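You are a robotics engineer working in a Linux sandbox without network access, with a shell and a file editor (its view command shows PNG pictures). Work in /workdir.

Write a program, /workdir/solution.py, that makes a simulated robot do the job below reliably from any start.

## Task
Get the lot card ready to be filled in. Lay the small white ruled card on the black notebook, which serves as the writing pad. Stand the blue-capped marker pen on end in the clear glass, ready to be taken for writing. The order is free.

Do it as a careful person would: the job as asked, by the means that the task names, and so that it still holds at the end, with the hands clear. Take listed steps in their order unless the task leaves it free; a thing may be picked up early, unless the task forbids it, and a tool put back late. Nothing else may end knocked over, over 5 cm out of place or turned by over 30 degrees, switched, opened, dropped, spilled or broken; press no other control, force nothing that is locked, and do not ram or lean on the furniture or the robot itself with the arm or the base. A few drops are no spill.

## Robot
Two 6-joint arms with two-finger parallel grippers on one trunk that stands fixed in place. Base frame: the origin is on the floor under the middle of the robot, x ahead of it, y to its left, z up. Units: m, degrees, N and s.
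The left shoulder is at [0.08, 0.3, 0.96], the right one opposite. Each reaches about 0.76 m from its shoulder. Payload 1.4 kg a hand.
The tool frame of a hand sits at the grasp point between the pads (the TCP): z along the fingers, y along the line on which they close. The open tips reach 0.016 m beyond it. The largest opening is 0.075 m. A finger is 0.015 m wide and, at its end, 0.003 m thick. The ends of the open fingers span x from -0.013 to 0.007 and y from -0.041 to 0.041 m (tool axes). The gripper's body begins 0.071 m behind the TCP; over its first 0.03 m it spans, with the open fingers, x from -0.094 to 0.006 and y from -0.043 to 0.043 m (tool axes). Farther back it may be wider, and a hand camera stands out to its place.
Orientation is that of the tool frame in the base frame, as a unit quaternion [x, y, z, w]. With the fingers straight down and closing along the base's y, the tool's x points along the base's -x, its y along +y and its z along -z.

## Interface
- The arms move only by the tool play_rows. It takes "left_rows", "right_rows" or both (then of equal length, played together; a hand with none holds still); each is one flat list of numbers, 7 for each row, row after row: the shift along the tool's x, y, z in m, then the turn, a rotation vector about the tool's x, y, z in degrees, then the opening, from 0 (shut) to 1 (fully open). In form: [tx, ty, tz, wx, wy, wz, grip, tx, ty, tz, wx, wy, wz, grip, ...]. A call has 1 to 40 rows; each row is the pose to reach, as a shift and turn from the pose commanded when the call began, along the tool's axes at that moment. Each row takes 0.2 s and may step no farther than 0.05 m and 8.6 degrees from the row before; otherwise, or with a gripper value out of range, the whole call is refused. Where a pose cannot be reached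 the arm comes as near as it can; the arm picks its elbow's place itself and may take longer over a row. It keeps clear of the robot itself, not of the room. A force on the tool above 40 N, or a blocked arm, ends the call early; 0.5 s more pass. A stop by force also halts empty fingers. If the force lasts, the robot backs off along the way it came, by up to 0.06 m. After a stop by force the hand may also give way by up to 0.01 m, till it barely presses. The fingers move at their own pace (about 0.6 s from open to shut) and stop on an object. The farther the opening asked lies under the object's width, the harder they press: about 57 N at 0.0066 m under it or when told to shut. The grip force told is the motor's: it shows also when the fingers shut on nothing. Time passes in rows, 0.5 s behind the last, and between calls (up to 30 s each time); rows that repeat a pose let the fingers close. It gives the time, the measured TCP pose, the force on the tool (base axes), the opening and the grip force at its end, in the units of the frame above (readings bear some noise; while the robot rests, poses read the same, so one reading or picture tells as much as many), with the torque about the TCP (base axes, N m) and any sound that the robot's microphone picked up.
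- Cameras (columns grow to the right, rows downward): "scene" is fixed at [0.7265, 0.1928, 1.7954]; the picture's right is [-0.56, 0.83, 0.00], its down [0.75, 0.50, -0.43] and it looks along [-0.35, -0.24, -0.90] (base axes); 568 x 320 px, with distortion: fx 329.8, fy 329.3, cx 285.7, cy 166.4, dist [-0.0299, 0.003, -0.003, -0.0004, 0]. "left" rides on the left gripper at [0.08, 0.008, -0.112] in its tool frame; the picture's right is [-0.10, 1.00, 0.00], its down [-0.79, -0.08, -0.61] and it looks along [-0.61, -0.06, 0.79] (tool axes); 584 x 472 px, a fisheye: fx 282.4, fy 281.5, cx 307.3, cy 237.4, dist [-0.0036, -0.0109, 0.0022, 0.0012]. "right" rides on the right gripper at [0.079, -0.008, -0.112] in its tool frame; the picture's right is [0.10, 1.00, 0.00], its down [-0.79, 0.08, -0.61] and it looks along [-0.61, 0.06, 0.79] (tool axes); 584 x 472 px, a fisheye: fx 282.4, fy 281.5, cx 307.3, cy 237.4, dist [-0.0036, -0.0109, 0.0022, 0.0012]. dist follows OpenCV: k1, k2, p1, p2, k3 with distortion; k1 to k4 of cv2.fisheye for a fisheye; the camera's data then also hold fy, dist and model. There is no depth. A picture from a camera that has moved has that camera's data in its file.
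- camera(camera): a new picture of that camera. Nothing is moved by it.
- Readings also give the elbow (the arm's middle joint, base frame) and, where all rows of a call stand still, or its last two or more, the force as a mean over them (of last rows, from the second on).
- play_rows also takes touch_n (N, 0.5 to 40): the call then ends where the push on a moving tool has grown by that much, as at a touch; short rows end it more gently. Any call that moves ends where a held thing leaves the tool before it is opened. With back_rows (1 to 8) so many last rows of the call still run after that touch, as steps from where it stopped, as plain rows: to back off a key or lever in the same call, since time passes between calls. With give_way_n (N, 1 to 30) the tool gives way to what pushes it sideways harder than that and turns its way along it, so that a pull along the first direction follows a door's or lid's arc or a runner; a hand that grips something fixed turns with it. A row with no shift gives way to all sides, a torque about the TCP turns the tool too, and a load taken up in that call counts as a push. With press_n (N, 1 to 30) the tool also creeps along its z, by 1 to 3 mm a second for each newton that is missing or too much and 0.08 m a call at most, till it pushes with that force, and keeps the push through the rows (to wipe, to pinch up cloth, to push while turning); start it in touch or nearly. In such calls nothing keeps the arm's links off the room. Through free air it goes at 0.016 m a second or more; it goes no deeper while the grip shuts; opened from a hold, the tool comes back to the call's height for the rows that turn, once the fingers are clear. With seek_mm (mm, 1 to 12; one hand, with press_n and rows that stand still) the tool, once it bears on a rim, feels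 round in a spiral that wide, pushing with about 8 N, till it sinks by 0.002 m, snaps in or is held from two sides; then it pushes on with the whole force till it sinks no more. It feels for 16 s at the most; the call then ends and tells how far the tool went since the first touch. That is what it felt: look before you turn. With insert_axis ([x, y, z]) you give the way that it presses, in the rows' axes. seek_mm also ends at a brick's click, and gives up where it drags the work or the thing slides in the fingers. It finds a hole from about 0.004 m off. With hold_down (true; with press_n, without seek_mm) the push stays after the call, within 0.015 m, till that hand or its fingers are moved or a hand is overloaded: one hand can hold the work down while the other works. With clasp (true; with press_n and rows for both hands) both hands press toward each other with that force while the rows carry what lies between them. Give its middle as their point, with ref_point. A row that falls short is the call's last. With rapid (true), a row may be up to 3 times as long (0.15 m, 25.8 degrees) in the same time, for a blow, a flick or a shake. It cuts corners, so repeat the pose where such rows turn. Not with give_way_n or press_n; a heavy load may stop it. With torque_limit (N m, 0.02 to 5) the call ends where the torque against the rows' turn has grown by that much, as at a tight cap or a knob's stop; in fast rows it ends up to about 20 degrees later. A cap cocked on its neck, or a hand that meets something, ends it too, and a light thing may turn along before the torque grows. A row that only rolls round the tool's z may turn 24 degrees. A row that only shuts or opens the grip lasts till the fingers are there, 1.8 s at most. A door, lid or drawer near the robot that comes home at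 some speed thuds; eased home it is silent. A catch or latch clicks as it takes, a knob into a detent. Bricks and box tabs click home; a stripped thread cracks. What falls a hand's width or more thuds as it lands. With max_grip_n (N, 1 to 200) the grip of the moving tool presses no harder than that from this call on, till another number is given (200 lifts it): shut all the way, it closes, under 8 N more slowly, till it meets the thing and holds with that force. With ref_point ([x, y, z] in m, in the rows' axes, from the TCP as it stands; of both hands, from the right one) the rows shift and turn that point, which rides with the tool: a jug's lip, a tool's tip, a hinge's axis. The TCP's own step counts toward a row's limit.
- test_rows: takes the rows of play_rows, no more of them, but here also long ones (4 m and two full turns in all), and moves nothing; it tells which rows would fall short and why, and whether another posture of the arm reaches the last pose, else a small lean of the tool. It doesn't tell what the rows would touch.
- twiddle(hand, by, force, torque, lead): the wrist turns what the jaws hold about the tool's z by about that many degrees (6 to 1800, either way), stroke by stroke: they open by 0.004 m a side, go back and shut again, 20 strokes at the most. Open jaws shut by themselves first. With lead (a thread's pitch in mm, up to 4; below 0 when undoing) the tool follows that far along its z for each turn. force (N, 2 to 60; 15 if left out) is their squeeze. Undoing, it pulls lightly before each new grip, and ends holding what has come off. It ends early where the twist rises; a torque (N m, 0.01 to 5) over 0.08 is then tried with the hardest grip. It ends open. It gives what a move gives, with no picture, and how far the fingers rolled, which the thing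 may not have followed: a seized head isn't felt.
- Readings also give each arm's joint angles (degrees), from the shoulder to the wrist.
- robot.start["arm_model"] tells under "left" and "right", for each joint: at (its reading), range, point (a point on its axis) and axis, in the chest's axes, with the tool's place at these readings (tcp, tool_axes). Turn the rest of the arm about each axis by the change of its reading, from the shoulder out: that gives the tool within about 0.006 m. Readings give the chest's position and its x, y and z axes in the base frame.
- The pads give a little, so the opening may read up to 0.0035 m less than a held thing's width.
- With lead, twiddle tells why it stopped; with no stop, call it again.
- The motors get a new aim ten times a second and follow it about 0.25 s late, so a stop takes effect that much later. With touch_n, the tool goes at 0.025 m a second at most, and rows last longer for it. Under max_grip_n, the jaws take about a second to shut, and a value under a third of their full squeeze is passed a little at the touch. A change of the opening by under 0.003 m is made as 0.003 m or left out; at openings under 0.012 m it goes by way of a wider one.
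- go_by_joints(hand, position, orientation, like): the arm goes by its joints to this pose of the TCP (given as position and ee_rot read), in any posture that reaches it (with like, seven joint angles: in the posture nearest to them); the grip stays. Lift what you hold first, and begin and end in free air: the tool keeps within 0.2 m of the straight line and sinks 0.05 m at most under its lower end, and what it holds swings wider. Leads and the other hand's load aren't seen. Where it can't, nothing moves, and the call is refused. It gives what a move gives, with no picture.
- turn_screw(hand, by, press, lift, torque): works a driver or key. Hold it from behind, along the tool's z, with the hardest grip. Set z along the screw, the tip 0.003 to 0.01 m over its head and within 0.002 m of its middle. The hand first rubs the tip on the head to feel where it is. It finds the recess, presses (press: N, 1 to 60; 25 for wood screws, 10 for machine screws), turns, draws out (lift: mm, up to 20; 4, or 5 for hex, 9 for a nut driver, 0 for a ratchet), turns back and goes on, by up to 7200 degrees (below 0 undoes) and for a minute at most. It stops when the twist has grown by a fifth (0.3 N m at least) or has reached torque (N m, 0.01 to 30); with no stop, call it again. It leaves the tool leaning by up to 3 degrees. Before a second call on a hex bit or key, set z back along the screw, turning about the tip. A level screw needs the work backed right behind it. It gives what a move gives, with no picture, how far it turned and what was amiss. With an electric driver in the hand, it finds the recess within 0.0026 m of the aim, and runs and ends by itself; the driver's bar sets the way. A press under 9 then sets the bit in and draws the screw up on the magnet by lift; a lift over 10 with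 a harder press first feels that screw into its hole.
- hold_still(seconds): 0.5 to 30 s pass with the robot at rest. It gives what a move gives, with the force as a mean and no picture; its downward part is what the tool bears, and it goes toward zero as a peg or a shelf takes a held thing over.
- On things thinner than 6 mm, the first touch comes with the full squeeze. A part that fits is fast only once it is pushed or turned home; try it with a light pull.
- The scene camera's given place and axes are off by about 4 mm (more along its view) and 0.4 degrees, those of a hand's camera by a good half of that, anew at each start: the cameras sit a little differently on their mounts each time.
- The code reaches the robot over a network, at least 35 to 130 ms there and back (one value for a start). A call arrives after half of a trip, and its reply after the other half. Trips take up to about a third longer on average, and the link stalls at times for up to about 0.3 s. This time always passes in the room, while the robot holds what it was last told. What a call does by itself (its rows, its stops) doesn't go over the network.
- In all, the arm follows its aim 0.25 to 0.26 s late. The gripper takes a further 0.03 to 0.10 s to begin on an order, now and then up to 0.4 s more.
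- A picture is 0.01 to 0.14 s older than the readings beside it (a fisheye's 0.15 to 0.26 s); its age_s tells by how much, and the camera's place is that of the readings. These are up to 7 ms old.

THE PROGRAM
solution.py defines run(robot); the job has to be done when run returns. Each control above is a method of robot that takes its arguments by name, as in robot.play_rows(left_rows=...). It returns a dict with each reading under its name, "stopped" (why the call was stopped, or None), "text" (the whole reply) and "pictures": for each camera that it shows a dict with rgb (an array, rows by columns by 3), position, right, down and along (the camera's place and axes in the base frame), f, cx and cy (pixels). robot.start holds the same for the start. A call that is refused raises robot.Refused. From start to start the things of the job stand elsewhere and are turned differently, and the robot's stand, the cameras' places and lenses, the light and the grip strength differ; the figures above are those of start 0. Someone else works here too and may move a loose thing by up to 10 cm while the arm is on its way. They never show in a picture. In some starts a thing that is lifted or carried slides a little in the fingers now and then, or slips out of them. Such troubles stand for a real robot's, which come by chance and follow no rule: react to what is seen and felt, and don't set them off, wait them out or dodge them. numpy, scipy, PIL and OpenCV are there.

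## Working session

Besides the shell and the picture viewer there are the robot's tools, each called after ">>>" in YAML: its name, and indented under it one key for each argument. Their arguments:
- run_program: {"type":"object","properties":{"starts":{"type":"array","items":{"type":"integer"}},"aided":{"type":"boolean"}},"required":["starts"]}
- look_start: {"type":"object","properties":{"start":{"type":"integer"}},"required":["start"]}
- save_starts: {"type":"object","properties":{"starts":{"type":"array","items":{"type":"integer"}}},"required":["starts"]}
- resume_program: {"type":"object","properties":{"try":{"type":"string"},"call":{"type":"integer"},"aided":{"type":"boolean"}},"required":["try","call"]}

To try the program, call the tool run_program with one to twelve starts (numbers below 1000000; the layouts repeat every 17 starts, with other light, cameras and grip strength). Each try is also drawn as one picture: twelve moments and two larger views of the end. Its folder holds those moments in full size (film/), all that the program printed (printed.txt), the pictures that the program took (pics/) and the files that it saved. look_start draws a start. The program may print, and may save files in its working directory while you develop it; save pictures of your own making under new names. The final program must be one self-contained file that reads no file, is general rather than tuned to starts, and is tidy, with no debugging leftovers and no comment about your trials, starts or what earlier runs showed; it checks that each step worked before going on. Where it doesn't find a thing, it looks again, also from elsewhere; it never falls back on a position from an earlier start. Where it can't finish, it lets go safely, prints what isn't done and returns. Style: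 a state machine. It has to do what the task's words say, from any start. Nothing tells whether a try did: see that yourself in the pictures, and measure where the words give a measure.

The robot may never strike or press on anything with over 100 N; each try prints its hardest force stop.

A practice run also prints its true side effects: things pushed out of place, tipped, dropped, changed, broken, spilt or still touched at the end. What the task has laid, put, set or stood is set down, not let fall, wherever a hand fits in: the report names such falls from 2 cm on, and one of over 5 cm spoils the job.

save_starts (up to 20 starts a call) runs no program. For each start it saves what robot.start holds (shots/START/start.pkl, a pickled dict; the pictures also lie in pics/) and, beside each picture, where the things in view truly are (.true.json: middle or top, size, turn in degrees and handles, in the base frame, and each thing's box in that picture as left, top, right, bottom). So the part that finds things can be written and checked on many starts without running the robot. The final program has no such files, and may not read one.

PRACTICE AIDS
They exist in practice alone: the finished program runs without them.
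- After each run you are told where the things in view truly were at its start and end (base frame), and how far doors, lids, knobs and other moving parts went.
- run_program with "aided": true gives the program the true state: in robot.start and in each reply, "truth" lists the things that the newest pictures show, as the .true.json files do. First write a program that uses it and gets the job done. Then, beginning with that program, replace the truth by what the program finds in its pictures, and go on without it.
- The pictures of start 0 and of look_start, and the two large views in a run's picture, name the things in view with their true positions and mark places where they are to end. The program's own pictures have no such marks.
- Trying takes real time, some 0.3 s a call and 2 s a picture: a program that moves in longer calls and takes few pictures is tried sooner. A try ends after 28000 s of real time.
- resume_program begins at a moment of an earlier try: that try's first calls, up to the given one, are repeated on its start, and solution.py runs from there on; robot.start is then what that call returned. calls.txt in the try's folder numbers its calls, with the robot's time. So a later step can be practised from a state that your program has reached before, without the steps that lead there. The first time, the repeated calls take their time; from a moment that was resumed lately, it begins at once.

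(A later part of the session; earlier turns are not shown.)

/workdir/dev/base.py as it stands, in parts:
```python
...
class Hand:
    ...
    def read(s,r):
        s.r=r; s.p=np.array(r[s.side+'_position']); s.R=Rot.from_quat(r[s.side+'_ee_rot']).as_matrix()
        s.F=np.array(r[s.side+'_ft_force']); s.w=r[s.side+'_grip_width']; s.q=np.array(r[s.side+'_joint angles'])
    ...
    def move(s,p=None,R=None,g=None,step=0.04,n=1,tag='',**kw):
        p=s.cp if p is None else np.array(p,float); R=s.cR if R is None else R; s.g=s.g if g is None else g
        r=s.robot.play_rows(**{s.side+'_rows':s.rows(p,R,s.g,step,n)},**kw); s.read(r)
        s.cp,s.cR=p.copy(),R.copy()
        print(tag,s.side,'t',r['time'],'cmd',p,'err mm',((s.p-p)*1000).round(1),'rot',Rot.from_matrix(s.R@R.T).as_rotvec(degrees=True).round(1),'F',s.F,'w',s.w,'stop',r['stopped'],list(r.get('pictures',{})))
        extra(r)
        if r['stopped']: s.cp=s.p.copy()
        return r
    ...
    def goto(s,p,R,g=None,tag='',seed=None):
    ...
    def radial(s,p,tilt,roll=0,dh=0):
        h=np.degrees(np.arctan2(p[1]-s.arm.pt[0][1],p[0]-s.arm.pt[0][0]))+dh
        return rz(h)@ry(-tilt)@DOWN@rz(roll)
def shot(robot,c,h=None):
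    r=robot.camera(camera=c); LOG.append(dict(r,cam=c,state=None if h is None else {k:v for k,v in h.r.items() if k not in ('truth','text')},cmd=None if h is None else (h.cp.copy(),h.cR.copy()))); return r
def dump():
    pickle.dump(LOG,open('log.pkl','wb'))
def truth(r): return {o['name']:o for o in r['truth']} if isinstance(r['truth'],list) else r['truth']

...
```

>>> run_program:
  starts: [0]
  aided: true

```text
start 0: the program ran to its end; ended at 83 s after 63 calls; force stops 0; side effects: none; picture: runs/004_start0/film.png
truly, at the start (base frame, m): lot card middle [0.613, 0.03, 0.783], turned -113.0 degrees; notebook middle [0.554, 0.275, 0.788], turned -164.0 degrees; marker pen middle [0.516, -0.134, 0.791], turned -109.0 degrees; tumbler middle [0.481, -0.27, 0.828], turned 128.0 degrees; paper offcut middle [0.752, 0.273, 0.785], turned -90.0 degrees; paper offcut middle [0.763, 0.218, 0.787], turned -89.0 degrees; paper offcut middle [0.773, 0.28, 0.787], turned -90.0 degrees; paper offcut middle [0.77, 0.316, 0.809], turned -99.0 degrees; paper offcut middle [0.766, 0.329, 0.784], turned -90.0 degrees; long paper trimming middle [0.786, 0.26, 0.792], its own corners [[0.718, 0.316, 0.79], [0.75, 0.27, 0.796], [0.86, 0.21, 0.785], [0.729, 0.325, 0.789]], 100% lying open; paper offcut middle [0.784, 0.274, 0.789], turned -89.0 degrees; kitchen scale tare button middle [0.494, 0.685, 0.801], slid to -0.0 (shut 0.0, open 0.002); paper offcut middle [0.801, 0.237, 0.787], turned -90.0 degrees
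truly, at the end (base frame, m): lot card middle [0.616, 0.026, 0.783], turned -113.0 degrees; notebook middle [0.554, 0.275, 0.788], turned -164.0 degrees; marker pen middle [0.516, -0.134, 0.791], turned -109.0 degrees; tumbler middle [0.481, -0.27, 0.828], turned 128.0 degrees; paper offcut middle [0.763, 0.218, 0.787], turned -89.0 degrees; paper offcut middle [0.796, 0.195, 0.785], turned -86.0 degrees; paper offcut middle [0.752, 0.273, 0.785], turned -90.0 degrees; paper offcut middle [0.801, 0.237, 0.787], turned -90.0 degrees; long paper trimming middle [0.786, 0.26, 0.792], its own corners [[0.718, 0.316, 0.79], [0.75, 0.27, 0.796], [0.86, 0.21, 0.785], [0.729, 0.325, 0.789]], 100% lying open; paper offcut middle [0.773, 0.28, 0.787], turned -90.0 degrees; paper offcut middle [0.784, 0.274, 0.789], turned -89.0 degrees; paper offcut middle [0.77, 0.316, 0.809], turned -99.0 degrees; paper offcut middle [0.766, 0.329, 0.784], turned -90.0 degrees; paper offcut middle [0.854, 0.263, 0.806], turned -90.0 degrees; large carrier bag middle [0.575, -0.757, 0.782], its own corners [[0.455, -0.6, 0.782], [0.455, -0.92, 0.782], [0.695, -0.92, 0.782], [0.695, -0.6, 0.784]], 100% lying open
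truly, parts that move: kitchen scale tare button slides from 0 (shut) to 2 (open) mm: -0 at the start, -0 to -0 on the way, -0 at the end
t [-0.2 -0.7  0.2] F [0.2 0.1 1.1] w 0.0 stop None []
 left t 65.2 cmd [0.604  0.0344 0.805 ] err mm [1.7 0.  8.1] rot [-0.1 -0.6  0.2] F [-1.4  0.8  1.1] w 0.0 stop None []
 left t 66.3 cmd [0.604  0.0344 0.8   ] err mm [1.7 0.1 8.5] rot [-0.1 -0.6  0.2] F [-1.8  1.3  1.2] w 0.0 stop None []
 left t 67.3 cmd [0.604  0.0344 0.795 ] err mm [ 1.6 -0.1  8.3] rot [-0.  -0.4  0.1] F [-1.7  0.5  2. ] w 0.0 stop None []
 left t 68.4 cmd [0.604  0.0344 0.79  ] err mm [ 3.2 -1.1 11.8] rot [-0.3 -0.9  0.2] F [-1.9  1.9  2.9] w 0.0 stop None []
 left t 69.4 cmd [0.604  0.0344 0.785 ] err mm [ 5.5 -2.  16.5] rot [-0.6 -1.6  0.2] F [-0.7 -0.9  3.3] w 0.0 stop None []
 left t 70.4 cmd [0.604  0.0344 0.78  ] err mm [ 8.3 -3.  21.3] rot [-1.  -2.2  0.3] F [0.  0.9 3.9] w 0.0 stop None []
 left t 71.5 cmd [0.604  0.0344 0.775 ] err mm [11.1 -5.  25.9] rot [-1.3 -2.9  0.2] F [-5.3  2.7  5.7] w 0.0 stop None []
 left t 72.8 cmd [0.58   0.0344 0.775 ] err mm [21.  -9.4 26.1] rot [-2.4 -5.3 -0.3] F [ 7.6 -2.4  2.5] w 0.0 stop None []
 left t 74.1 cmd [0.55   0.0344 0.775 ] err mm [24.4 -9.3 25.6] rot [-2.7 -5.7 -0.1] F [ 8.6 -2.5  0.9] w 0.0 stop None []
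 left t 75.5 cmd [0.52   0.0344 0.775 ] err mm [28.1 -7.3 23.7] rot [-2.5 -6.4  0.7] F [ 6.8 -2.1  0.3] w 0.0 stop None []
{'name': 'lot card', 'centre': [0.616, 0.026, 0.783], 'size': [0.127, 0.076, 0.002], 'yaw': -113.0, 'tilt': 0, 'foot_top_z': [0.782, 0.784]}
 left t 76.8 cmd [0.52   0.0344 0.83  ] err mm [ -3.8   4.7 -14.7] rot [1.5 0.9 0. ] F [-1.2  0.8 -2.6] w 0.0 stop None []
 left t 79.3 cmd [0.52   0.0344 0.76  ] err mm [ 3.8  0.9 39.7] rot [ 0.4 -0.8  0.2] F [ 2.4 -1.5 -0.3] w 0.0 stop stopped in row 10 (left hand): the force on the tool changed by as much as was asked; the commanded pose now lies on the row's line, as far along as the tool got []
   >> stopped in row 10 (left hand): the force on the tool changed by as much as was asked; the commanded pose now lies on the row's line, as far along as the tool got
 left t 80.2 cmd [0.5238 0.0353 0.7997] err mm [ 0.   0.1 -0.2] rot [ 0.4 -0.8  0.2] F [ 0.4 -0.4  0.7] w 0.0 stop None []
 left t 81.8 cmd [0.5238 0.0353 0.7997] err mm [ 3.8 -1.3 -0.8] rot [ 0.4 -0.7  0.2] F [-7.   3.7  3.1] w 0.0 stop None []
 left t 83.0 cmd [0.52   0.0344 0.9   ] err mm [  4.2  -0.3 -17. ] rot [ 0.7 -0.4 -0. ] F [-0.1  0.4 -1.2] w 0.0 stop None []
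{'name': 'lot card', 'centre': [0.616, 0.026, 0.783], 'size': [0.127, 0.076, 0.002], 'yaw': -113.0, 'tilt': 0, 'foot_top_z': [0.782, 0.784]}
```

```bash
cd /workdir; cat $(ls -d runs/* | tail -1)/printed.txt | cut -c1-260
```

```text
 left t 2.0 goto [0.32 0.5  0.98] err mm [ 2.5  2.4 -0.7] rot [ 0.1 -0.2 -0. ] F [ 0.4 -0.8  0.1] dq [-0.1  0.5 -0.4 -0.4 -0.1 -0.1]
 right t 4.1 goto [ 0.32 -0.5   0.98] err mm [ 2.9 -2.8 -2.4] rot [-0.1 -0.  -0.1] F [ 4.4 -3.5  2. ] dq [-0.   0.7 -0.4 -0.5  0.1 -0. ]
 right t 6.8 goto [ 0.45 -0.2   1.  ] err mm [-1.9 -0.2 -3. ] rot [-0.   0.8  0.2] F [ 0.3 -1.1 -0.6] dq [-0.1  0.2  0.2  0.3 -0.3 -0.1]
 right t 8.2 goto [ 0.5  -0.1   0.98] err mm [-3.9 -3.4 -0.8] rot [ 0.   0.4 -0.1] F [-7.6 -4.  -2.4] dq [-0.2 -0.8  1.   0.1 -0.3 -0. ]
 right t 9.6 goto [ 0.5  -0.    0.95] err mm [ 0.6 -2.7  2.5] rot [ 0.4 -0.4 -0. ] F [-9.7 -6.3 -4.1] dq [-0.4 -0.9  1.1 -0.7 -0.3 -0.2]
 right t 12.1 goto [ 0.45 -0.1   0.95] err mm [-0.2 -0.9 -1.8] rot [-0.2  0.5  0.5] F [2.4 0.9 0.7] dq [-0.1  0.5 -0.5  0.6 -0.2 -0.6]
 right t 16.2 goto [ 0.45 -0.1   0.95] err mm [-0.4 -1.2 -1.8] rot [ 0.3  0.5 -0.4] F [4.6 2.8 1.7] dq [-0.3  0.1  0.2 -0.1 -0.3  0.4]
 right t 19.0 goto [ 0.42 -0.15  0.95] err mm [-1.2  0.1 -0.1] rot [-0.  -0.2  0.4] F [-0.1  0.5 -0.7] dq [ 0.2 -0.4  0.6 -0.4 -0.  -0.4]
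 right t 22.2 goto [ 0.45 -0.1   0.97] err mm [ 0.1  0.7 -3.1] rot [-0.6  0.3  0.3] F [3.1 0.9 0.5] dq [ 0.2  0.5 -0.3  0.4  0.2 -0.5]
 right t 27.5 goto [ 0.45 -0.1   0.97] err mm [-0.5 -0.6 -0.9] rot [ 0.5  0.2 -0.1] F [ 1.  -0.4 -0.4] dq [-0.2 -0.2  0.2 -0.2 -0.4  0.4]
 right t 30.9 goto [ 0.45 -0.2   1.  ] err mm [-0.4 -0.7 -1. ] rot [-0.1 -0.2  0.2] F [-1.9 -0.3 -1.5] dq [-0.1 -0.3  0.7 -0.6 -0.  -0.3]
 right t 33.6 goto [ 0.32 -0.5   0.98] err mm [-2.4  0.  -0.2] rot [-0.1 -0.3 -0.1] F [-0.2  0.8  0.3] dq [-0.3 -0.6  0.8 -0.4 -0.2 -0.2]
 left t 36.3 goto [0.45 0.2  1.  ] err mm [-0.5  1.1 -3.2] rot [-0.1  0.7 -0. ] F [-0.4  0.5  0.1] dq [-0.3  0.4  0.   0.3 -0.3 -0.2]
 left t 37.6 goto [0.5  0.1  0.98] err mm [-2.8  3.6  1.1] rot [0.2 0.3 0.3] F [-7.8  4.5 -2.5] dq [-0.2 -0.6  0.4  0.6  0.1 -0.1]
 left t 39.0 goto [0.5  0.   0.95] err mm [0.4 1.5 2.8] rot [-0.1 -0.4  0.2] F [ 2.2 -1.7  0.5] dq [-0.1 -0.6  0.4 -0.2  0.1  0. ]
 left t 41.5 goto [0.45 0.1  0.95] err mm [-0.1 -1.4 -3.3] rot [ 0.2  0.7 -0. ] F [ 6.  -5.4  2.2] dq [ 0.   0.8 -0.6  0.5 -0.2  0.2]
 left t 45.5 goto [0.45 0.1  0.95] err mm [-1.3 -1.1 -3.8] rot [ 0.5  0.5 -0.5] F [-2.3 -0.6 -0.9] dq [ 0.3  0.5 -0.   0.   0.1 -0.4]
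 left t 47.9 goto [0.42 0.15 0.95] err mm [-0.8  1.7 -0.5] rot [-0.3 -0.   0.3] F [-6.7  3.3 -3.4] dq [-0.3 -0.3  0.6 -0.4 -0.3  0.1]
 left t 51.3 goto [0.45 0.1  0.97] err mm [ 1.  -0.9 -3.8] rot [0.1 0.9 0.4] F [ 4.5 -2.8  0.2] dq [-0.1  0.8 -0.8  0.8 -0.1  0.6]
 left t 56.5 goto [0.45 0.1  0.97] err mm [ 0.  -0.6 -3.2] rot [ 0.6  0.1 -0.1] F [ 4.4 -1.2 -0.4] dq [ 0.2  0.4  0.   0.   0.5 -0.5]
 left t 59.6 goto [0.45 0.2  1.  ] err mm [-2.1 -2.8 -0.9] rot [-0.1  0.1 -0.2] F [-0.6 -0.1  0.3] dq [ 0.4 -0.2  0.5 -0.2 -0.   0.3]
 left t 62.0 goto [0.604  0.0344 0.85  ] err mm [-3.   1.6  2.2] rot [0.2 0.1 0.1] F [-9.8  5.9  0.3] dq [ 0.1 -0.8  1.1  0.1  0.2  0.1]
 left t 63.2 cmd [0.604  0.0344 0.82  ] err mm [ 1.  -0.3  8.2] rot [-0.2 -0.7  0.2] F [ 1.5 -0.3  1. ] w 0.0 stop None []
 left t 64.2 cmd [0.604  0.0344 0.81  ] err mm [ 1.6 -0.3 10. ] rot [-0.2 -0.7  0.2] F [0.2 0.1 1.1] w 0.0 stop None []
 left t 65.2 cmd [0.604  0.0344 0.805 ] err mm [1.7 0.  8.1] rot [-0.1 -0.6  0.2] F [-1.4  0.8  1.1] w 0.0 stop None []
 left t 66.3 cmd [0.604  0.0344 0.8   ] err mm [1.7 0.1 8.5] rot [-0.1 -0.6  0.2] F [-1.8  1.3  1.2] w 0.0 stop None []
 left t 67.3 cmd [0.604  0.0344 0.795 ] err mm [ 1.6 -0.1  8.3] rot [-0.  -0.4  0.1] F [-1.7  0.5  2. ] w 0.0 stop None []
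 left t 68.4 cmd [0.604  0.0344 0.79  ] err mm [ 3.2 -1.1 11.8] rot [-0.3 -0.9  0.2] F [-1.9  1.9  2.9] w 0.0 stop None []
 left t 69.4 cmd [0.604  0.0344 0.785 ] err mm [ 5.5 -2.  16.5] rot [-0.6 -1.6  0.2] F [-0.7 -0.9  3.3] w 0.0 stop None []
 left t 70.4 cmd [0.604  0.0344 0.78  ] err mm [ 8.3 -3.  21.3] rot [-1.  -2.2  0.3] F [0.  0.9 3.9] w 0.0 stop None []
 left t 71.5 cmd [0.604  0.0344 0.775 ] err mm [11.1 -5.  25.9] rot [-1.3 -2.9  0.2] F [-5.3  2.7  5.7] w 0.0 stop None []
 left t 72.8 cmd [0.58   0.0344 0.775 ] err mm [21.  -9.4 26.1] rot [-2.4 -5.3 -0.3] F [ 7.6 -2.4  2.5] w 0.0 stop None []
 left t 74.1 cmd [0.55   0.0344 0.775 ] err mm [24.4 -9.3 25.6] rot [-2.7 -5.7 -0.1] F [ 8.6 -2.5  0.9] w 0.0 stop None []
 left t 75.5 cmd [0.52   0.0344 0.775 ] err mm [28.1 -7.3 23.7] rot [-2.5 -6.4  0.7] F [ 6.8 -2.1  0.3] w 0.0 stop None []
{'name': 'lot card', 'centre': [0.616, 0.026, 0.783], 'size': [0.127, 0.076, 0.002], 'yaw': -113.0, 'tilt': 0, 'foot_top_z': [0.782, 0.784]}
 left t 76.8 cmd [0.52   0.0344 0.83  ] err mm [ -3.8   4.7 -14.7] rot [1.5 0.9 0. ] F [-1.2  0.8 -2.6] w 0.0 stop None []
 left t 79.3 cmd [0.52   0.0344 0.76  ] err mm [ 3.8  0.9 39.7] rot [ 0.4 -0.8  0.2] F [ 2.4 -1.5 -0.3] w 0.0 stop stopped in row 10 (left hand): the force on the tool changed by as much as was asked; the commanded pose now lies on the row's line, as far along
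   >> stopped in row 10 (left hand): the force on the tool changed by as much as was asked; the commanded pose now lies on the row's line, as far along as the tool got
 left t 80.2 cmd [0.5238 0.0353 0.7997] err mm [ 0.   0.1 -0.2] rot [ 0.4 -0.8  0.2] F [ 0.4 -0.4  0.7] w 0.0 stop None []
 left t 81.8 cmd [0.5238 0.0353 0.7997] err mm [ 3.8 -1.3 -0.8] rot [ 0.4 -0.7  0.2] F [-7.   3.7  3.1] w 0.0 stop None []
 left t 83.0 cmd [0.52   0.0344 0.9   ] err mm [  4.2  -0.3 -17. ] rot [ 0.7 -0.4 -0. ] F [-0.1  0.4 -1.2] w 0.0 stop None []
{'name': 'lot card', 'centre': [0.616, 0.026, 0.783], 'size': [0.127, 0.076, 0.002], 'yaw': -113.0, 'tilt': 0, 'foot_top_z': [0.782, 0.784]}
```

```bash
cd /workdir; ls runs/004_start0/pics | grep png | tr '\n' ' '; python3 - <<'EOF'
import sys; sys.path.insert(0,'/workdir/dev')
from lib import *
import glob
f=sorted(glob.glob('runs/004_start0/pics/*_left.png'))[-3:]
ims=[cv2.imread(x) for x in f]
s=cv2.imread(sorted(glob.glob('runs/004_start0/pics/*_scene.png'))[-2])
s=cv2.resize(s[120:320,150:500],None,fx=2.36,fy=2.36,interpolation=cv2.INTER_CUBIC)[:472,:584*3]
b=np.zeros((472,584*3,3),np.uint8); b[:s.shape[0],:s.shape[1]]=s
cv2.imwrite('v/a.png',np.vstack([np.hstack(ims),b]))
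EOF
```

```text
000_left.png 000_right.png 000_scene.png 003_scene.png 005_right.png 007_right.png 010_right.png 012_right.png 015_right.png 017_right.png 020_right.png 023_right.png 025_right.png 029_left.png 031_left.png 034_left.png 036_left.png 039_left.png 041_left.png 044_left.png 047_left.png 049_left.png 052_left.png 063_left.png 068_left.png 069_scene.png 076_scene.png 
```

View /workdir/v/a.png

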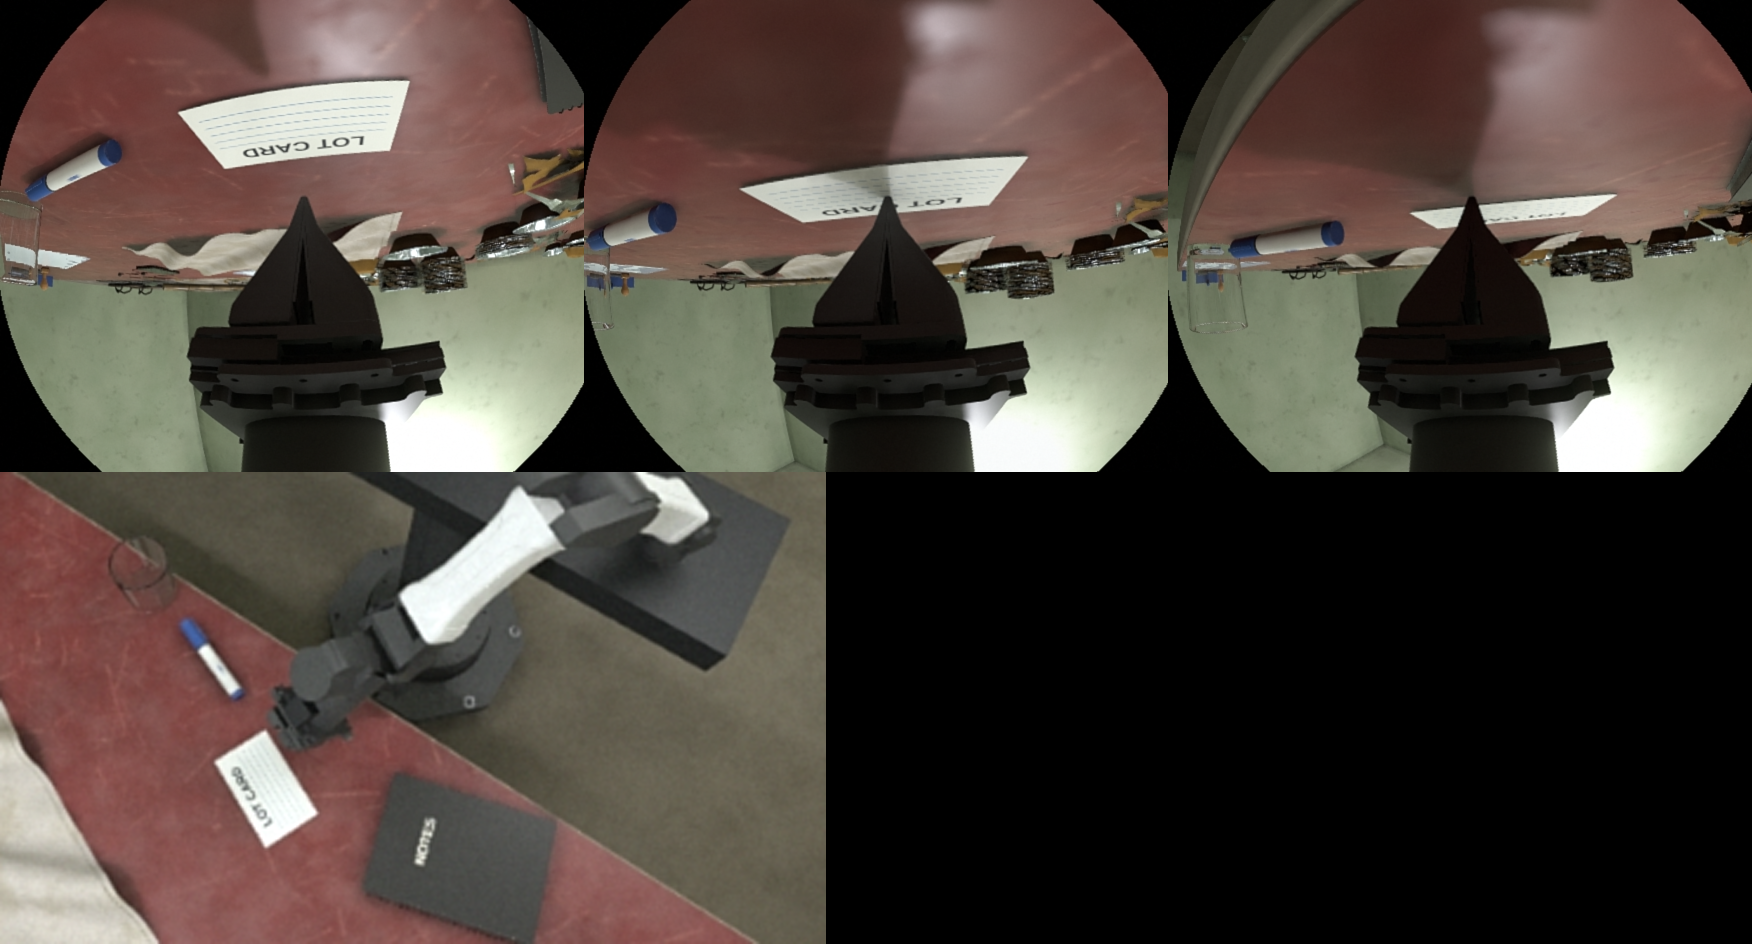

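```bash
cd /workdir; python3 - <<'EOF'
s=open('dev/base.py').read()
s=s.replace("list(r.get('pictures',{})))","watch(r))")
s+='''
WATCH=['lot card']
def watch(r):
    T=truth(r) if 'truth' in r else {}
    return [(T[n]['centre'],T[n]['yaw'],T[n]['tilt']) for n in WATCH if n in T]
'''
s=s.replace("'stop',r['stopped']","'stop',bool(r['stopped'])")
open('dev/base.py','w').write(s)
EOF
cat > dev/e1.py <<'EOF'
def run(robot):
    L=Hand(robot,'left'); Rr=Hand(robot,'right')
    def card(): return np.array(truth(shot(robot,'scene'))['lot card']['centre'])
    p=[.45,.2,.9]; L.goto(p,L.radial(p,30),g=0)
    for tilt,g,depth,dx in ((25,0,.004,-.03),(25,0,.012,.03),(25,.5,.008,-.03),(25,.5,.008,.03),(40,0,.004,.03),(40,0,.004,-.03)):
        c=card(); print('=== tilt',tilt,'g',g,'depth',depth,'dx',dx,c)
        a=c[:2]; R=L.radial(c,tilt)
        L.goto([*a,.83],R,g=g); z=.795-depth
        L.move([*a,z],step=.008)
        for k in (1,2,3):
            L.move([a[0]+dx*k/3,a[1],z],step=.005)
        L.move([a[0]+dx,a[1],.84])
    c=card(); print('=== edge')
    a=c[:2]+[.075,0]; R=L.radial(c,38,dh=15)
    L.goto([*a,.83],R,g=0); L.move([*a,.787],step=.008)
    for k in range(1,7): L.move([a[0]-.012*k,a[1],.787],step=.005)
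    shot(robot,'left',L)
    L.move([a[0]-.07,a[1],.84])
    dump()
EOF
cat dev/base.py dev/e1.py > solution.py
```

```text
(no output)
```

>>> run_program:
  starts: [6]
  aided: true

```text
start 6: the program ran to its end; ended at 58 s after 53 calls; force stops 0; side effects: none; picture: runs/005_start6/film.png
truly, at the start (base frame, m): lot card middle [0.535, 0.047, 0.783], turned -179.0 degrees; notebook middle [0.566, 0.231, 0.788], turned 28.0 degrees; marker pen middle [0.501, -0.11, 0.791], turned 159.0 degrees; tumbler middle [0.602, -0.264, 0.828], turned 170.0 degrees; paper offcut middle [0.763, 0.318, 0.787], turned -89.0 degrees; paper offcut middle [0.752, 0.373, 0.785], turned -90.0 degrees; paper offcut middle [0.773, 0.38, 0.787], turned -90.0 degrees; long paper trimming middle [0.786, 0.36, 0.792], its own corners [[0.718, 0.416, 0.79], [0.75, 0.37, 0.796], [0.86, 0.31, 0.785], [0.729, 0.425, 0.789]], 100% lying open; paper offcut middle [0.796, 0.295, 0.785], turned -86.0 degrees; paper offcut middle [0.77, 0.416, 0.809], turned -99.0 degrees; paper offcut middle [0.801, 0.337, 0.787], turned -90.0 degrees; paper offcut middle [0.784, 0.374, 0.789], turned -89.0 degrees; paper offcut middle [0.766, 0.429, 0.784], turned -90.0 degrees; large carrier bag middle [0.575, -0.657, 0.782], its own corners [[0.455, -0.5, 0.782], [0.455, -0.82, 0.782], [0.695, -0.82, 0.782], [0.695, -0.5, 0.784]], 100% lying open
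truly, at the end (base frame, m): lot card middle [0.522, 0.02, 0.783], turned -174.0 degrees; notebook middle [0.566, 0.231, 0.788], turned 28.0 degrees; marker pen middle [0.501, -0.11, 0.791], turned 159.0 degrees; tumbler middle [0.602, -0.264, 0.828], turned 170.0 degrees; paper offcut middle [0.796, 0.295, 0.785], turned -86.0 degrees; paper offcut middle [0.763, 0.318, 0.787], turned -89.0 degrees; paper offcut middle [0.801, 0.337, 0.787], turned -90.0 degrees; paper offcut middle [0.752, 0.373, 0.785], turned -90.0 degrees; long paper trimming middle [0.786, 0.36, 0.792], its own corners [[0.718, 0.416, 0.79], [0.75, 0.37, 0.796], [0.86, 0.31, 0.785], [0.729, 0.425, 0.789]], 100% lying open; paper offcut middle [0.784, 0.374, 0.789], turned -89.0 degrees; paper offcut middle [0.773, 0.38, 0.787], turned -90.0 degrees; large carrier bag middle [0.575, -0.657, 0.782], its own corners [[0.455, -0.5, 0.782], [0.455, -0.82, 0.782], [0.695, -0.82, 0.782], [0.695, -0.5, 0.784]], 100% lying open; sack cloth middle [0.957, -0.159, 0.79], its own corners [[0.843, 0.151, 0.783], [0.692, -0.298, 0.785], [1.063, -0.475, 0.794], [1.225, 0.001, 0.788]], 94% lying open; paper offcut middle [0.854, 0.363, 0.806], turned -90.0 degrees; paper offcut middle [0.77, 0.416, 0.809], turned -99.0 degrees; paper offcut middle [0.766, 0.429, 0.784], turned -90.0 degrees
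15.7] rot [-1.4 -1.9  0. ] F [-8.6  2.9  2.4] w 0.0 stop False [([0.59, 0.023, 0.783], -179.0, 0)]
 left t 39.0 cmd [0.597 0.03  0.84 ] err mm [ -5.7   1.5 -17.9] rot [0.6 1.7 0.2] F [-1.3 -0.2 -3. ] w 0.0 stop False [([0.59, 0.023, 0.783], -179.0, 0)]
=== tilt 40 g 0 depth 0.004 dx -0.03 [0.59  0.023 0.783]
 left t 39.8 goto [0.59  0.023 0.83 ] err mm [-0.7  4.6 -8.6] rot [ 0.2  1.  -0. ] F [ 7.  -1.9 -0.2] dq [-0.5  0.7  0.3 -0.  -0.5 -0.1]
 left t 41.4 cmd [0.59  0.023 0.791] err mm [ 4.9 -1.7 16.1] rot [-1.1 -1.5 -0.1] F [1.9 0.2 2.3] w 0.0 stop False [([0.592, 0.022, 0.783], -179.0, 0)]
 left t 42.6 cmd [0.58  0.023 0.791] err mm [15.5 -3.  16.2] rot [-1.7 -3.5  0.1] F [ 5.1 -2.6  1.7] w 0.0 stop False [([0.593, 0.021, 0.783], -179.0, 0)]
 left t 43.8 cmd [0.57  0.023 0.791] err mm [17.6 -3.6 16.3] rot [-1.9 -4.1  0.3] F [ 5.8 -2.   0.4] w 0.0 stop False [([0.587, 0.021, 0.783], -179.0, 0)]
 left t 45.0 cmd [0.56  0.023 0.791] err mm [18.3 -3.3 16.2] rot [-1.8 -4.   0.3] F [ 4.8 -1.1  1.3] w 0.0 stop False [([0.579, 0.021, 0.783], -179.0, 0)]
 left t 46.0 cmd [0.56  0.023 0.84 ] err mm [ -3.7   4.9 -14.8] rot [0.9 1.1 0.2] F [-2.9  2.2 -2.7] w 0.0 stop False [([0.577, 0.022, 0.783], -179.0, 0)]
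=== edge
UNREACHABLE [0.652 0.022 0.83 ]
 left t 49.5 cmd [0.652 0.022 0.787] err mm [ 6.9 -8.1 39.5] rot [-2.1 -3.3  0. ] F [-12.5   4.4   6.5] w 0.0 stop False [([0.581, 0.021, 0.783], -179.0, 0)]
 left t 50.7 cmd [0.64  0.022 0.787] err mm [ 1.5 -1.8 10. ] rot [-0.8 -0.5  0. ] F [11.5 -4.7  3.9] w 0.0 stop False [([0.581, 0.021, 0.783], -179.0, 0)]
 left t 51.9 cmd [0.628 0.022 0.787] err mm [15.7 -5.5 18.9] rot [-2.3 -3.9  0. ] F [13.5 -5.1  1. ] w 0.0 stop False [([0.581, 0.021, 0.783], -179.0, 0)]
 left t 53.0 cmd [0.616 0.022 0.787] err mm [18.5 -4.3 18.8] rot [-2.1 -4.4  0.1] F [ 8.3 -3.7  0.8] w 0.0 stop False [([0.576, 0.021, 0.783], -179.0, 0)]
 left t 54.2 cmd [0.604 0.022 0.787] err mm [19.8 -3.3 18.5] rot [-2.1 -4.8  0.3] F [ 8.4 -2.4 -0.1] w 0.0 stop False [([0.566, 0.021, 0.783], -178.0, 0)]
 left t 55.4 cmd [0.592 0.022 0.787] err mm [20.1 -3.  18.5] rot [-2.1 -4.8  0.3] F [ 8.9 -3.1  0.4] w 0.0 stop False [([0.555, 0.02, 0.783], -178.0, 0)]
 left t 56.6 cmd [0.58  0.022 0.787] err mm [21.6 -3.3 18.4] rot [-2.  -4.9  0.6] F [ 6.6 -2.9  1.1] w 0.0 stop False [([0.544, 0.02, 0.783], -178.0, 0)]
 left t 57.7 cmd [0.582 0.022 0.84 ] err mm [ -4.9   5.4 -15.4] rot [0.9 1.2 0.1] F [ 2.5 -1.1 -3.4] w 0.0 stop False [([0.522, 0.02, 0.783], -174.0, 0)]
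```

```bash
cd /workdir; cat $(ls -d runs/* | tail -1)/printed.txt | cut -c1-260 | sed 's/ left t//; s/stop False//'
```

```text
 1.6 goto [0.45 0.2  0.9 ] err mm [ 1.  -0.2 -2.8] rot [-0.   0.6  0.1] F [ 5.1 -0.6  1.5] dq [-0.1  0.8 -0.6  0.3 -0.1  0.1]
=== tilt 25 g 0 depth 0.004 dx -0.03 [0.535 0.047 0.783]
 3.2 goto [0.535 0.047 0.83 ] err mm [1.6 2.  3. ] rot [-0.5 -0.5  0.2] F [-10.2   5.8   0.1] dq [-0.3 -0.6  0.7 -0.5 -0.3 -0. ]
 4.8 cmd [0.535 0.047 0.791] err mm [ 5.1 -1.1 14.5] rot [-0.8 -1.   0.2] F [ 6.3 -3.5  4.1] w 0.0  [([0.537, 0.046, 0.783], -179.0, 0)]
 6.0 cmd [0.525 0.047 0.791] err mm [13.8 -2.3 14.7] rot [-1.5 -2.5  0.1] F [ 6.9 -0.9  2.4] w 0.0  [([0.537, 0.046, 0.783], -179.0, 0)]
 7.2 cmd [0.515 0.047 0.791] err mm [21.2 -3.  14.9] rot [-1.6 -4.1  0.3] F [ 7.  -2.2  0.9] w 0.0  [([0.535, 0.046, 0.783], -179.0, 0)]
 8.4 cmd [0.505 0.047 0.791] err mm [20.4 -3.9 14.7] rot [-1.6 -4.1  0.3] F [ 7.1 -4.1  2.9] w 0.0  [([0.526, 0.045, 0.783], -179.0, 0)]
 9.4 cmd [0.505 0.047 0.84 ] err mm [ -1.3   4.5 -11.5] rot [0.9 1.  0.1] F [-4.6  2.7 -2.1] w 0.0  [([0.524, 0.045, 0.783], -179.0, 0)]
=== tilt 25 g 0 depth 0.012 dx 0.03 [0.524 0.045 0.783]
 10.4 goto [0.524 0.045 0.83 ] err mm [ 0.6 -2.3  5.3] rot [-0.2 -1.   0.1] F [-12.1   5.4  -0.1] dq [ 0.3 -0.8  0.4 -0.5  0.4  0.2]
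 12.2 cmd [0.524 0.045 0.783] err mm [ 5.7 -2.9 21.4] rot [-0.5 -1.6  0.2] F [ 2.  -2.7  6.7] w 0.0  [([0.526, 0.044, 0.783], -179.0, 0)]
 13.5 cmd [0.534 0.045 0.783] err mm [ 2.3 -4.6 21.3] rot [-0.8 -1.7 -0. ] F [-11.2   6.7   5.9] w 0.0  [([0.533, 0.042, 0.783], -179.0, 0)]
 14.7 cmd [0.544 0.045 0.783] err mm [ 2.7 -6.4 21.8] rot [-1.2 -1.7 -0.1] F [-7.8  2.6  4. ] w 0.0  [([0.542, 0.04, 0.783], -179.0, 0)]
 15.9 cmd [0.554 0.045 0.783] err mm [ 2.7 -7.4 21.6] rot [-1.3 -1.7 -0.1] F [-12.9   5.2   4.6] w 0.0  [([0.551, 0.038, 0.783], -179.0, 0)]
 16.9 cmd [0.554 0.045 0.84 ] err mm [ -5.8  -1.3 -10.9] rot [ 0.4  1.3 -0. ] F [-5.7  2.5 -2. ] w 0.0  [([0.551, 0.038, 0.783], -179.0, 0)]
=== tilt 25 g 0.5 depth 0.008 dx -0.03 [0.551 0.038 0.783]
 17.9 goto [0.551 0.038 0.83 ] err mm [-1.8  1.6 -0.4] rot [ 0.1  0.6 -0.1] F [ 6.2 -2.4  0. ] dq [-0.2  0.1 -0.   0.6 -0.4 -0.3]
 19.7 cmd [0.551 0.038 0.787] err mm [ 4.  -2.1 18.9] rot [-0.7 -1.1 -0.1] F [-0.4  1.1  3.2] w 0.0381  [([0.553, 0.037, 0.783], -179.0, 0)]
 20.9 cmd [0.541 0.038 0.787] err mm [13.5 -2.5 19.3] rot [-1.5 -2.7  0. ] F [ 6.6 -2.3  4.9] w 0.0378  [([0.553, 0.037, 0.783], -179.0, 0)]
 22.1 cmd [0.531 0.038 0.787] err mm [21.8 -2.8 19.9] rot [-1.9 -4.3  0.4] F [11.6 -3.1  3.1] w 0.0378  [([0.553, 0.037, 0.783], -179.0, 0)]
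 23.2 cmd [0.521 0.038 0.787] err mm [23.5 -4.5 19.8] rot [-2.2 -4.8  0.6] F [ 7.3 -2.2  2.7] w 0.0378  [([0.546, 0.035, 0.783], -179.0, 0)]
 24.2 cmd [0.521 0.038 0.84 ] err mm [ -3.8   5.7 -13.1] rot [1.1 1.3 0. ] F [-4.6  3.  -3. ] w 0.0381  [([0.541, 0.036, 0.783], -179.0, 0)]
=== tilt 25 g 0.5 depth 0.008 dx 0.03 [0.541 0.036 0.783]
 25.1 goto [0.541 0.036 0.83 ] err mm [-0.2 -2.5  9.1] rot [-0.5 -1.  -0. ] F [-11.7   5.6   0.3] dq [ 0.2 -1.6  1.2 -0.9  0.1  0.2]
 26.9 cmd [0.541 0.036 0.787] err mm [ 3.4 -4.7 18.8] rot [-0.8 -1.4  0.1] F [-1.5 -0.3  3.9] w 0.0381  [([0.544, 0.035, 0.783], -179.0, 0)]
 28.2 cmd [0.551 0.036 0.787] err mm [ 1.9 -6.  18.1] rot [-1.3 -1.  -0.2] F [-13.1   5.7   4.9] w 0.0381  [([0.551, 0.033, 0.783], -179.0, 0)]
 29.4 cmd [0.561 0.036 0.787] err mm [ 1.4 -7.2 18.7] rot [-1.6 -1.1 -0.2] F [-8.2  3.7  3.2] w 0.0381  [([0.559, 0.031, 0.783], -179.0, 0)]
 30.6 cmd [0.571 0.036 0.787] err mm [ 0.9 -8.5 18.6] rot [-1.7 -1.1 -0.3] F [-8.5  3.9  2.7] w 0.0381  [([0.567, 0.03, 0.783], -179.0, 0)]
 31.6 cmd [0.571 0.036 0.84 ] err mm [-1.7 -4.4  4.7] rot [-1.  -0.3 -0.1] F [-9.3  4.1 -1.5] w 0.0381  [([0.567, 0.03, 0.783], -179.0, 0)]
=== tilt 40 g 0 depth 0.004 dx 0.03 [0.567 0.03  0.783]
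 32.9 goto [0.567 0.03  0.83 ] err mm [ 0.7  0.5 -4.3] rot [ 0.1  0.1 -0.1] F [ 8.9 -4.5 -2.1] dq [-0.1  0.6 -0.1 -0.4 -0.1 -0.2]
 34.4 cmd [0.567 0.03  0.791] err mm [ 5.3 -1.7 15.5] rot [-0.8 -1.6 -0.1] F [-5.3  2.7  4.3] w 0.0  [([0.569, 0.029, 0.783], -179.0, 0)]
 35.6 cmd [0.577 0.03  0.791] err mm [ 4.9 -3.9 15.8] rot [-1. -2.  0.] F [-6.9  2.4  2.8] w 0.0  [([0.576, 0.025, 0.783], -179.0, 0)]
 36.8 cmd [0.587 0.03  0.791] err mm [ 3.7 -6.  15.7] rot [-1.2 -2.   0.1] F [-6.6  2.4  3.3] w 0.0  [([0.582, 0.023, 0.783], -179.0, 0)]
 38.0 cmd [0.597 0.03  0.791] err mm [ 3.7 -5.6 15.7] rot [-1.4 -1.9  0. ] F [-8.6  2.9  2.4] w 0.0  [([0.59, 0.023, 0.783], -179.0, 0)]
 39.0 cmd [0.597 0.03  0.84 ] err mm [ -5.7   1.5 -17.9] rot [0.6 1.7 0.2] F [-1.3 -0.2 -3. ] w 0.0  [([0.59, 0.023, 0.783], -179.0, 0)]
=== tilt 40 g 0 depth 0.004 dx -0.03 [0.59  0.023 0.783]
 39.8 goto [0.59  0.023 0.83 ] err mm [-0.7  4.6 -8.6] rot [ 0.2  1.  -0. ] F [ 7.  -1.9 -0.2] dq [-0.5  0.7  0.3 -0.  -0.5 -0.1]
 41.4 cmd [0.59  0.023 0.791] err mm [ 4.9 -1.7 16.1] rot [-1.1 -1.5 -0.1] F [1.9 0.2 2.3] w 0.0  [([0.592, 0.022, 0.783], -179.0, 0)]
 42.6 cmd [0.58  0.023 0.791] err mm [15.5 -3.  16.2] rot [-1.7 -3.5  0.1] F [ 5.1 -2.6  1.7] w 0.0  [([0.593, 0.021, 0.783], -179.0, 0)]
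 43.8 cmd [0.57  0.023 0.791] err mm [17.6 -3.6 16.3] rot [-1.9 -4.1  0.3] F [ 5.8 -2.   0.4] w 0.0  [([0.587, 0.021, 0.783], -179.0, 0)]
 45.0 cmd [0.56  0.023 0.791] err mm [18.3 -3.3 16.2] rot [-1.8 -4.   0.3] F [ 4.8 -1.1  1.3] w 0.0  [([0.579, 0.021, 0.783], -179.0, 0)]
 46.0 cmd [0.56  0.023 0.84 ] err mm [ -3.7   4.9 -14.8] rot [0.9 1.1 0.2] F [-2.9  2.2 -2.7] w 0.0  [([0.577, 0.022, 0.783], -179.0, 0)]
=== edge
UNREACHABLE [0.652 0.022 0.83 ]
 49.5 cmd [0.652 0.022 0.787] err mm [ 6.9 -8.1 39.5] rot [-2.1 -3.3  0. ] F [-12.5   4.4   6.5] w 0.0  [([0.581, 0.021, 0.783], -179.0, 0)]
 50.7 cmd [0.64  0.022 0.787] err mm [ 1.5 -1.8 10. ] rot [-0.8 -0.5  0. ] F [11.5 -4.7  3.9] w 0.0  [([0.581, 0.021, 0.783], -179.0, 0)]
 51.9 cmd [0.628 0.022 0.787] err mm [15.7 -5.5 18.9] rot [-2.3 -3.9  0. ] F [13.5 -5.1  1. ] w 0.0  [([0.581, 0.021, 0.783], -179.0, 0)]
 53.0 cmd [0.616 0.022 0.787] err mm [18.5 -4.3 18.8] rot [-2.1 -4.4  0.1] F [ 8.3 -3.7  0.8] w 0.0  [([0.576, 0.021, 0.783], -179.0, 0)]
 54.2 cmd [0.604 0.022 0.787] err mm [19.8 -3.3 18.5] rot [-2.1 -4.8  0.3] F [ 8.4 -2.4 -0.1] w 0.0  [([0.566, 0.021, 0.783], -178.0, 0)]
 55.4 cmd [0.592 0.022 0.787] err mm [20.1 -3.  18.5] rot [-2.1 -4.8  0.3] F [ 8.9 -3.1  0.4] w 0.0  [([0.555, 0.02, 0.783], -178.0, 0)]
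 56.6 cmd [0.58  0.022 0.787] err mm [21.6 -3.3 18.4] rot [-2.  -4.9  0.6] F [ 6.6 -2.9  1.1] w 0.0  [([0.544, 0.02, 0.783], -178.0, 0)]
 57.7 cmd [0.582 0.022 0.84 ] err mm [ -4.9   5.4 -15.4] rot [0.9 1.2 0.1] F [ 2.5 -1.1 -3.4] w 0.0  [([0.522, 0.02, 0.783], -174.0, 0)]
```

```bash
cd /workdir; cat > dev/e1.py <<'EOF'
def run(robot):
    L=Hand(robot,'left'); Rr=Hand(robot,'right')
    def card(): return np.array(truth(L.r)['lot card']['centre'])
    p=[.45,.2,.9]; L.goto(p,L.radial(p,30),g=0)
    for tilt,g,depth,dx in ((38,0,.0,-.04),(38,0,.008,-.04),(38,0,.02,-.05),(44,0,.008,-.04),(28,0,.02,-.05)):
        c=card(); print('=== tilt',tilt,'g',g,'depth',depth,'dx',dx,c)
        a=c[:2]+[-.015,.007]; R=L.radial(c,tilt)
        L.goto([*a,.83],R,g=g); z=.795-depth
        L.move([*a,z],step=.008)
        for k in (2,3,4):
            L.move([a[0]+dx*k/4,a[1],z],step=.005)
        L.move([a[0]+dx+.015,a[1],.84])
    dump()
EOF
cat dev/base.py dev/e1.py > solution.py
```

```text
(no output)
```

>>> run_program:
  starts: [0]
  aided: true

```text
start 0: the program ran to its end; ended at 43 s after 31 calls; force stops 0; side effects: none; picture: runs/006_start0/film.png
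truly, at the start (base frame, m): lot card middle [0.613, 0.03, 0.783], turned -113.0 degrees; notebook middle [0.554, 0.275, 0.788], turned -164.0 degrees; marker pen middle [0.516, -0.134, 0.791], turned -109.0 degrees; tumbler middle [0.481, -0.27, 0.828], turned 128.0 degrees; paper offcut middle [0.752, 0.273, 0.785], turned -90.0 degrees; paper offcut middle [0.763, 0.218, 0.787], turned -89.0 degrees; paper offcut middle [0.773, 0.28, 0.787], turned -90.0 degrees; paper offcut middle [0.77, 0.316, 0.809], turned -99.0 degrees; paper offcut middle [0.766, 0.329, 0.784], turned -90.0 degrees; long paper trimming middle [0.786, 0.26, 0.792], its own corners [[0.718, 0.316, 0.79], [0.75, 0.27, 0.796], [0.86, 0.21, 0.785], [0.729, 0.325, 0.789]], 100% lying open; paper offcut middle [0.784, 0.274, 0.789], turned -89.0 degrees; kitchen scale tare button middle [0.494, 0.685, 0.801], slid to -0.0 (shut 0.0, open 0.002); paper offcut middle [0.801, 0.237, 0.787], turned -90.0 degrees
truly, at the end (base frame, m): lot card middle [0.524, 0.03, 0.783], turned -114.0 degrees; notebook middle [0.554, 0.275, 0.788], turned -164.0 degrees; marker pen middle [0.516, -0.134, 0.791], turned -109.0 degrees; tumbler middle [0.481, -0.27, 0.828], turned 128.0 degrees; paper offcut middle [0.763, 0.218, 0.787], turned -89.0 degrees; paper offcut middle [0.752, 0.273, 0.785], turned -90.0 degrees; paper offcut middle [0.801, 0.237, 0.787], turned -90.0 degrees; long paper trimming middle [0.786, 0.26, 0.792], its own corners [[0.718, 0.316, 0.79], [0.75, 0.27, 0.796], [0.86, 0.21, 0.785], [0.729, 0.325, 0.789]], 100% lying open; paper offcut middle [0.773, 0.28, 0.787], turned -90.0 degrees; paper offcut middle [0.784, 0.274, 0.789], turned -89.0 degrees; paper offcut middle [0.77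, 0.316, 0.809], turned -99.0 degrees; paper offcut middle [0.766, 0.329, 0.784], turned -90.0 degrees; paper offcut middle [0.854, 0.263, 0.806], turned -90.0 degrees
truly, parts that move: kitchen scale tare button slides from 0 (shut) to 2 (open) mm: -0 at the start, -0 to -0 on the way, -0 at the end
5.7] rot [-2.9 -6.1  0.2] F [ 5.9 -1.4  3. ] w 0.0 stop False [([0.574, 0.027, 0.783], -113.0, 0)]
 left t 24.2 cmd [0.5205 0.037  0.775 ] err mm [27.4 -7.6 25.7] rot [-2.7 -6.2  0.4] F [ 6.1 -1.4  2.8] w 0.0 stop False [([0.565, 0.028, 0.783], -113.0, 0)]
 left t 25.4 cmd [0.508 0.037 0.775] err mm [28.2 -8.  25.9] rot [-2.9 -6.4  0.5] F [ 7.9 -3.3  1. ] w 0.0 stop False [([0.555, 0.027, 0.783], -113.0, 0)]
 left t 26.4 cmd [0.523 0.037 0.84 ] err mm [ -5.7   3.5 -11.5] rot [0.8 1.  0.3] F [-0.4 -0.1 -2.1] w 0.0 stop False [([0.548, 0.03, 0.783], -113.0, 0)]
=== tilt 44 g 0 depth 0.008 dx -0.04 [0.548 0.03  0.783]
 left t 27.2 goto [0.533 0.037 0.83 ] err mm [-3.1 -1.4 -4.1] rot [0.7 0.6 0.2] F [ 2.4 -3.  -0.1] dq [ 0.4  0.4 -0.2  0.6  0.6  0.3]
 left t 29.1 cmd [0.533 0.037 0.787] err mm [ 5.3 -4.1 13.8] rot [-0.6 -1.5  0.3] F [-1.1 -0.2  3.4] w 0.0 stop False [([0.55, 0.029, 0.783], -113.0, 0)]
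 left t 30.8 cmd [0.513 0.037 0.787] err mm [13.9 -6.1 13.8] rot [-1.6 -3.1 -0.3] F [ 3.9 -1.8  1.8] w 0.0 stop False [([0.55, 0.029, 0.783], -113.0, 0)]
 left t 32.0 cmd [0.503 0.037 0.787] err mm [14.2 -6.3 13.6] rot [-1.6 -3.1 -0.3] F [ 3.2 -1.9  1.4] w 0.0 stop False [([0.55, 0.029, 0.783], -113.0, 0)]
 left t 33.0 cmd [0.493 0.037 0.787] err mm [14.1 -5.7 13.6] rot [-1.7 -3.2 -0.3] F [ 6.4 -3.6  0.8] w 0.0 stop False [([0.549, 0.029, 0.791], -113.0, 14)]
 left t 34.1 cmd [0.508 0.037 0.84 ] err mm [ -4.2   1.1 -11. ] rot [0.8 0.9 0.1] F [-1.5 -0.3 -4.1] w 0.0 stop False [([0.547, 0.031, 0.783], -113.0, 0)]
=== tilt 28 g 0 depth 0.02 dx -0.05 [0.547 0.031 0.783]
 left t 35.3 goto [0.532 0.038 0.83 ] err mm [-1.4 -0.2  2. ] rot [ 0.1 -0.3  0.3] F [-6.7  4.   0.2] dq [ 0.3 -0.6  0.6 -0.2  0.5  0.4]
 left t 37.3 cmd [0.532 0.038 0.775] err mm [ 9.1 -6.2 26.1] rot [-1.2 -2.7  0.4] F [-1.3  0.4  6. ] w 0.0 stop False [([0.554, 0.027, 0.783], -113.0, 0)]
 left t 39.2 cmd [0.507 0.038 0.775] err mm [30.5 -8.6 26.1] rot [-2.7 -6.7  0.6] F [ 5.3 -2.   3.4] w 0.0 stop False [([0.554, 0.027, 0.783], -113.0, 0)]
 left t 40.4 cmd [0.4945 0.038  0.775 ] err mm [32.5 -8.1 26.3] rot [-2.9 -6.9  0.7] F [ 7.2 -1.5  3.7] w 0.0 stop False [([0.544, 0.027, 0.783], -113.0, 0)]
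 left t 41.6 cmd [0.482 0.038 0.775] err mm [32.7 -9.2 26.2] rot [-3.  -7.   0.8] F [ 4.7 -2.1  2.5] w 0.0 stop False [([0.533, 0.026, 0.783], -114.0, 0)]
 left t 42.7 cmd [0.497 0.038 0.84 ] err mm [ -4.5   3.6 -16.6] rot [1.1 1.1 0.3] F [-0.1 -0.5 -3.8] w 0.0 stop False [([0.524, 0.03, 0.783], -114.0, 0)]
```

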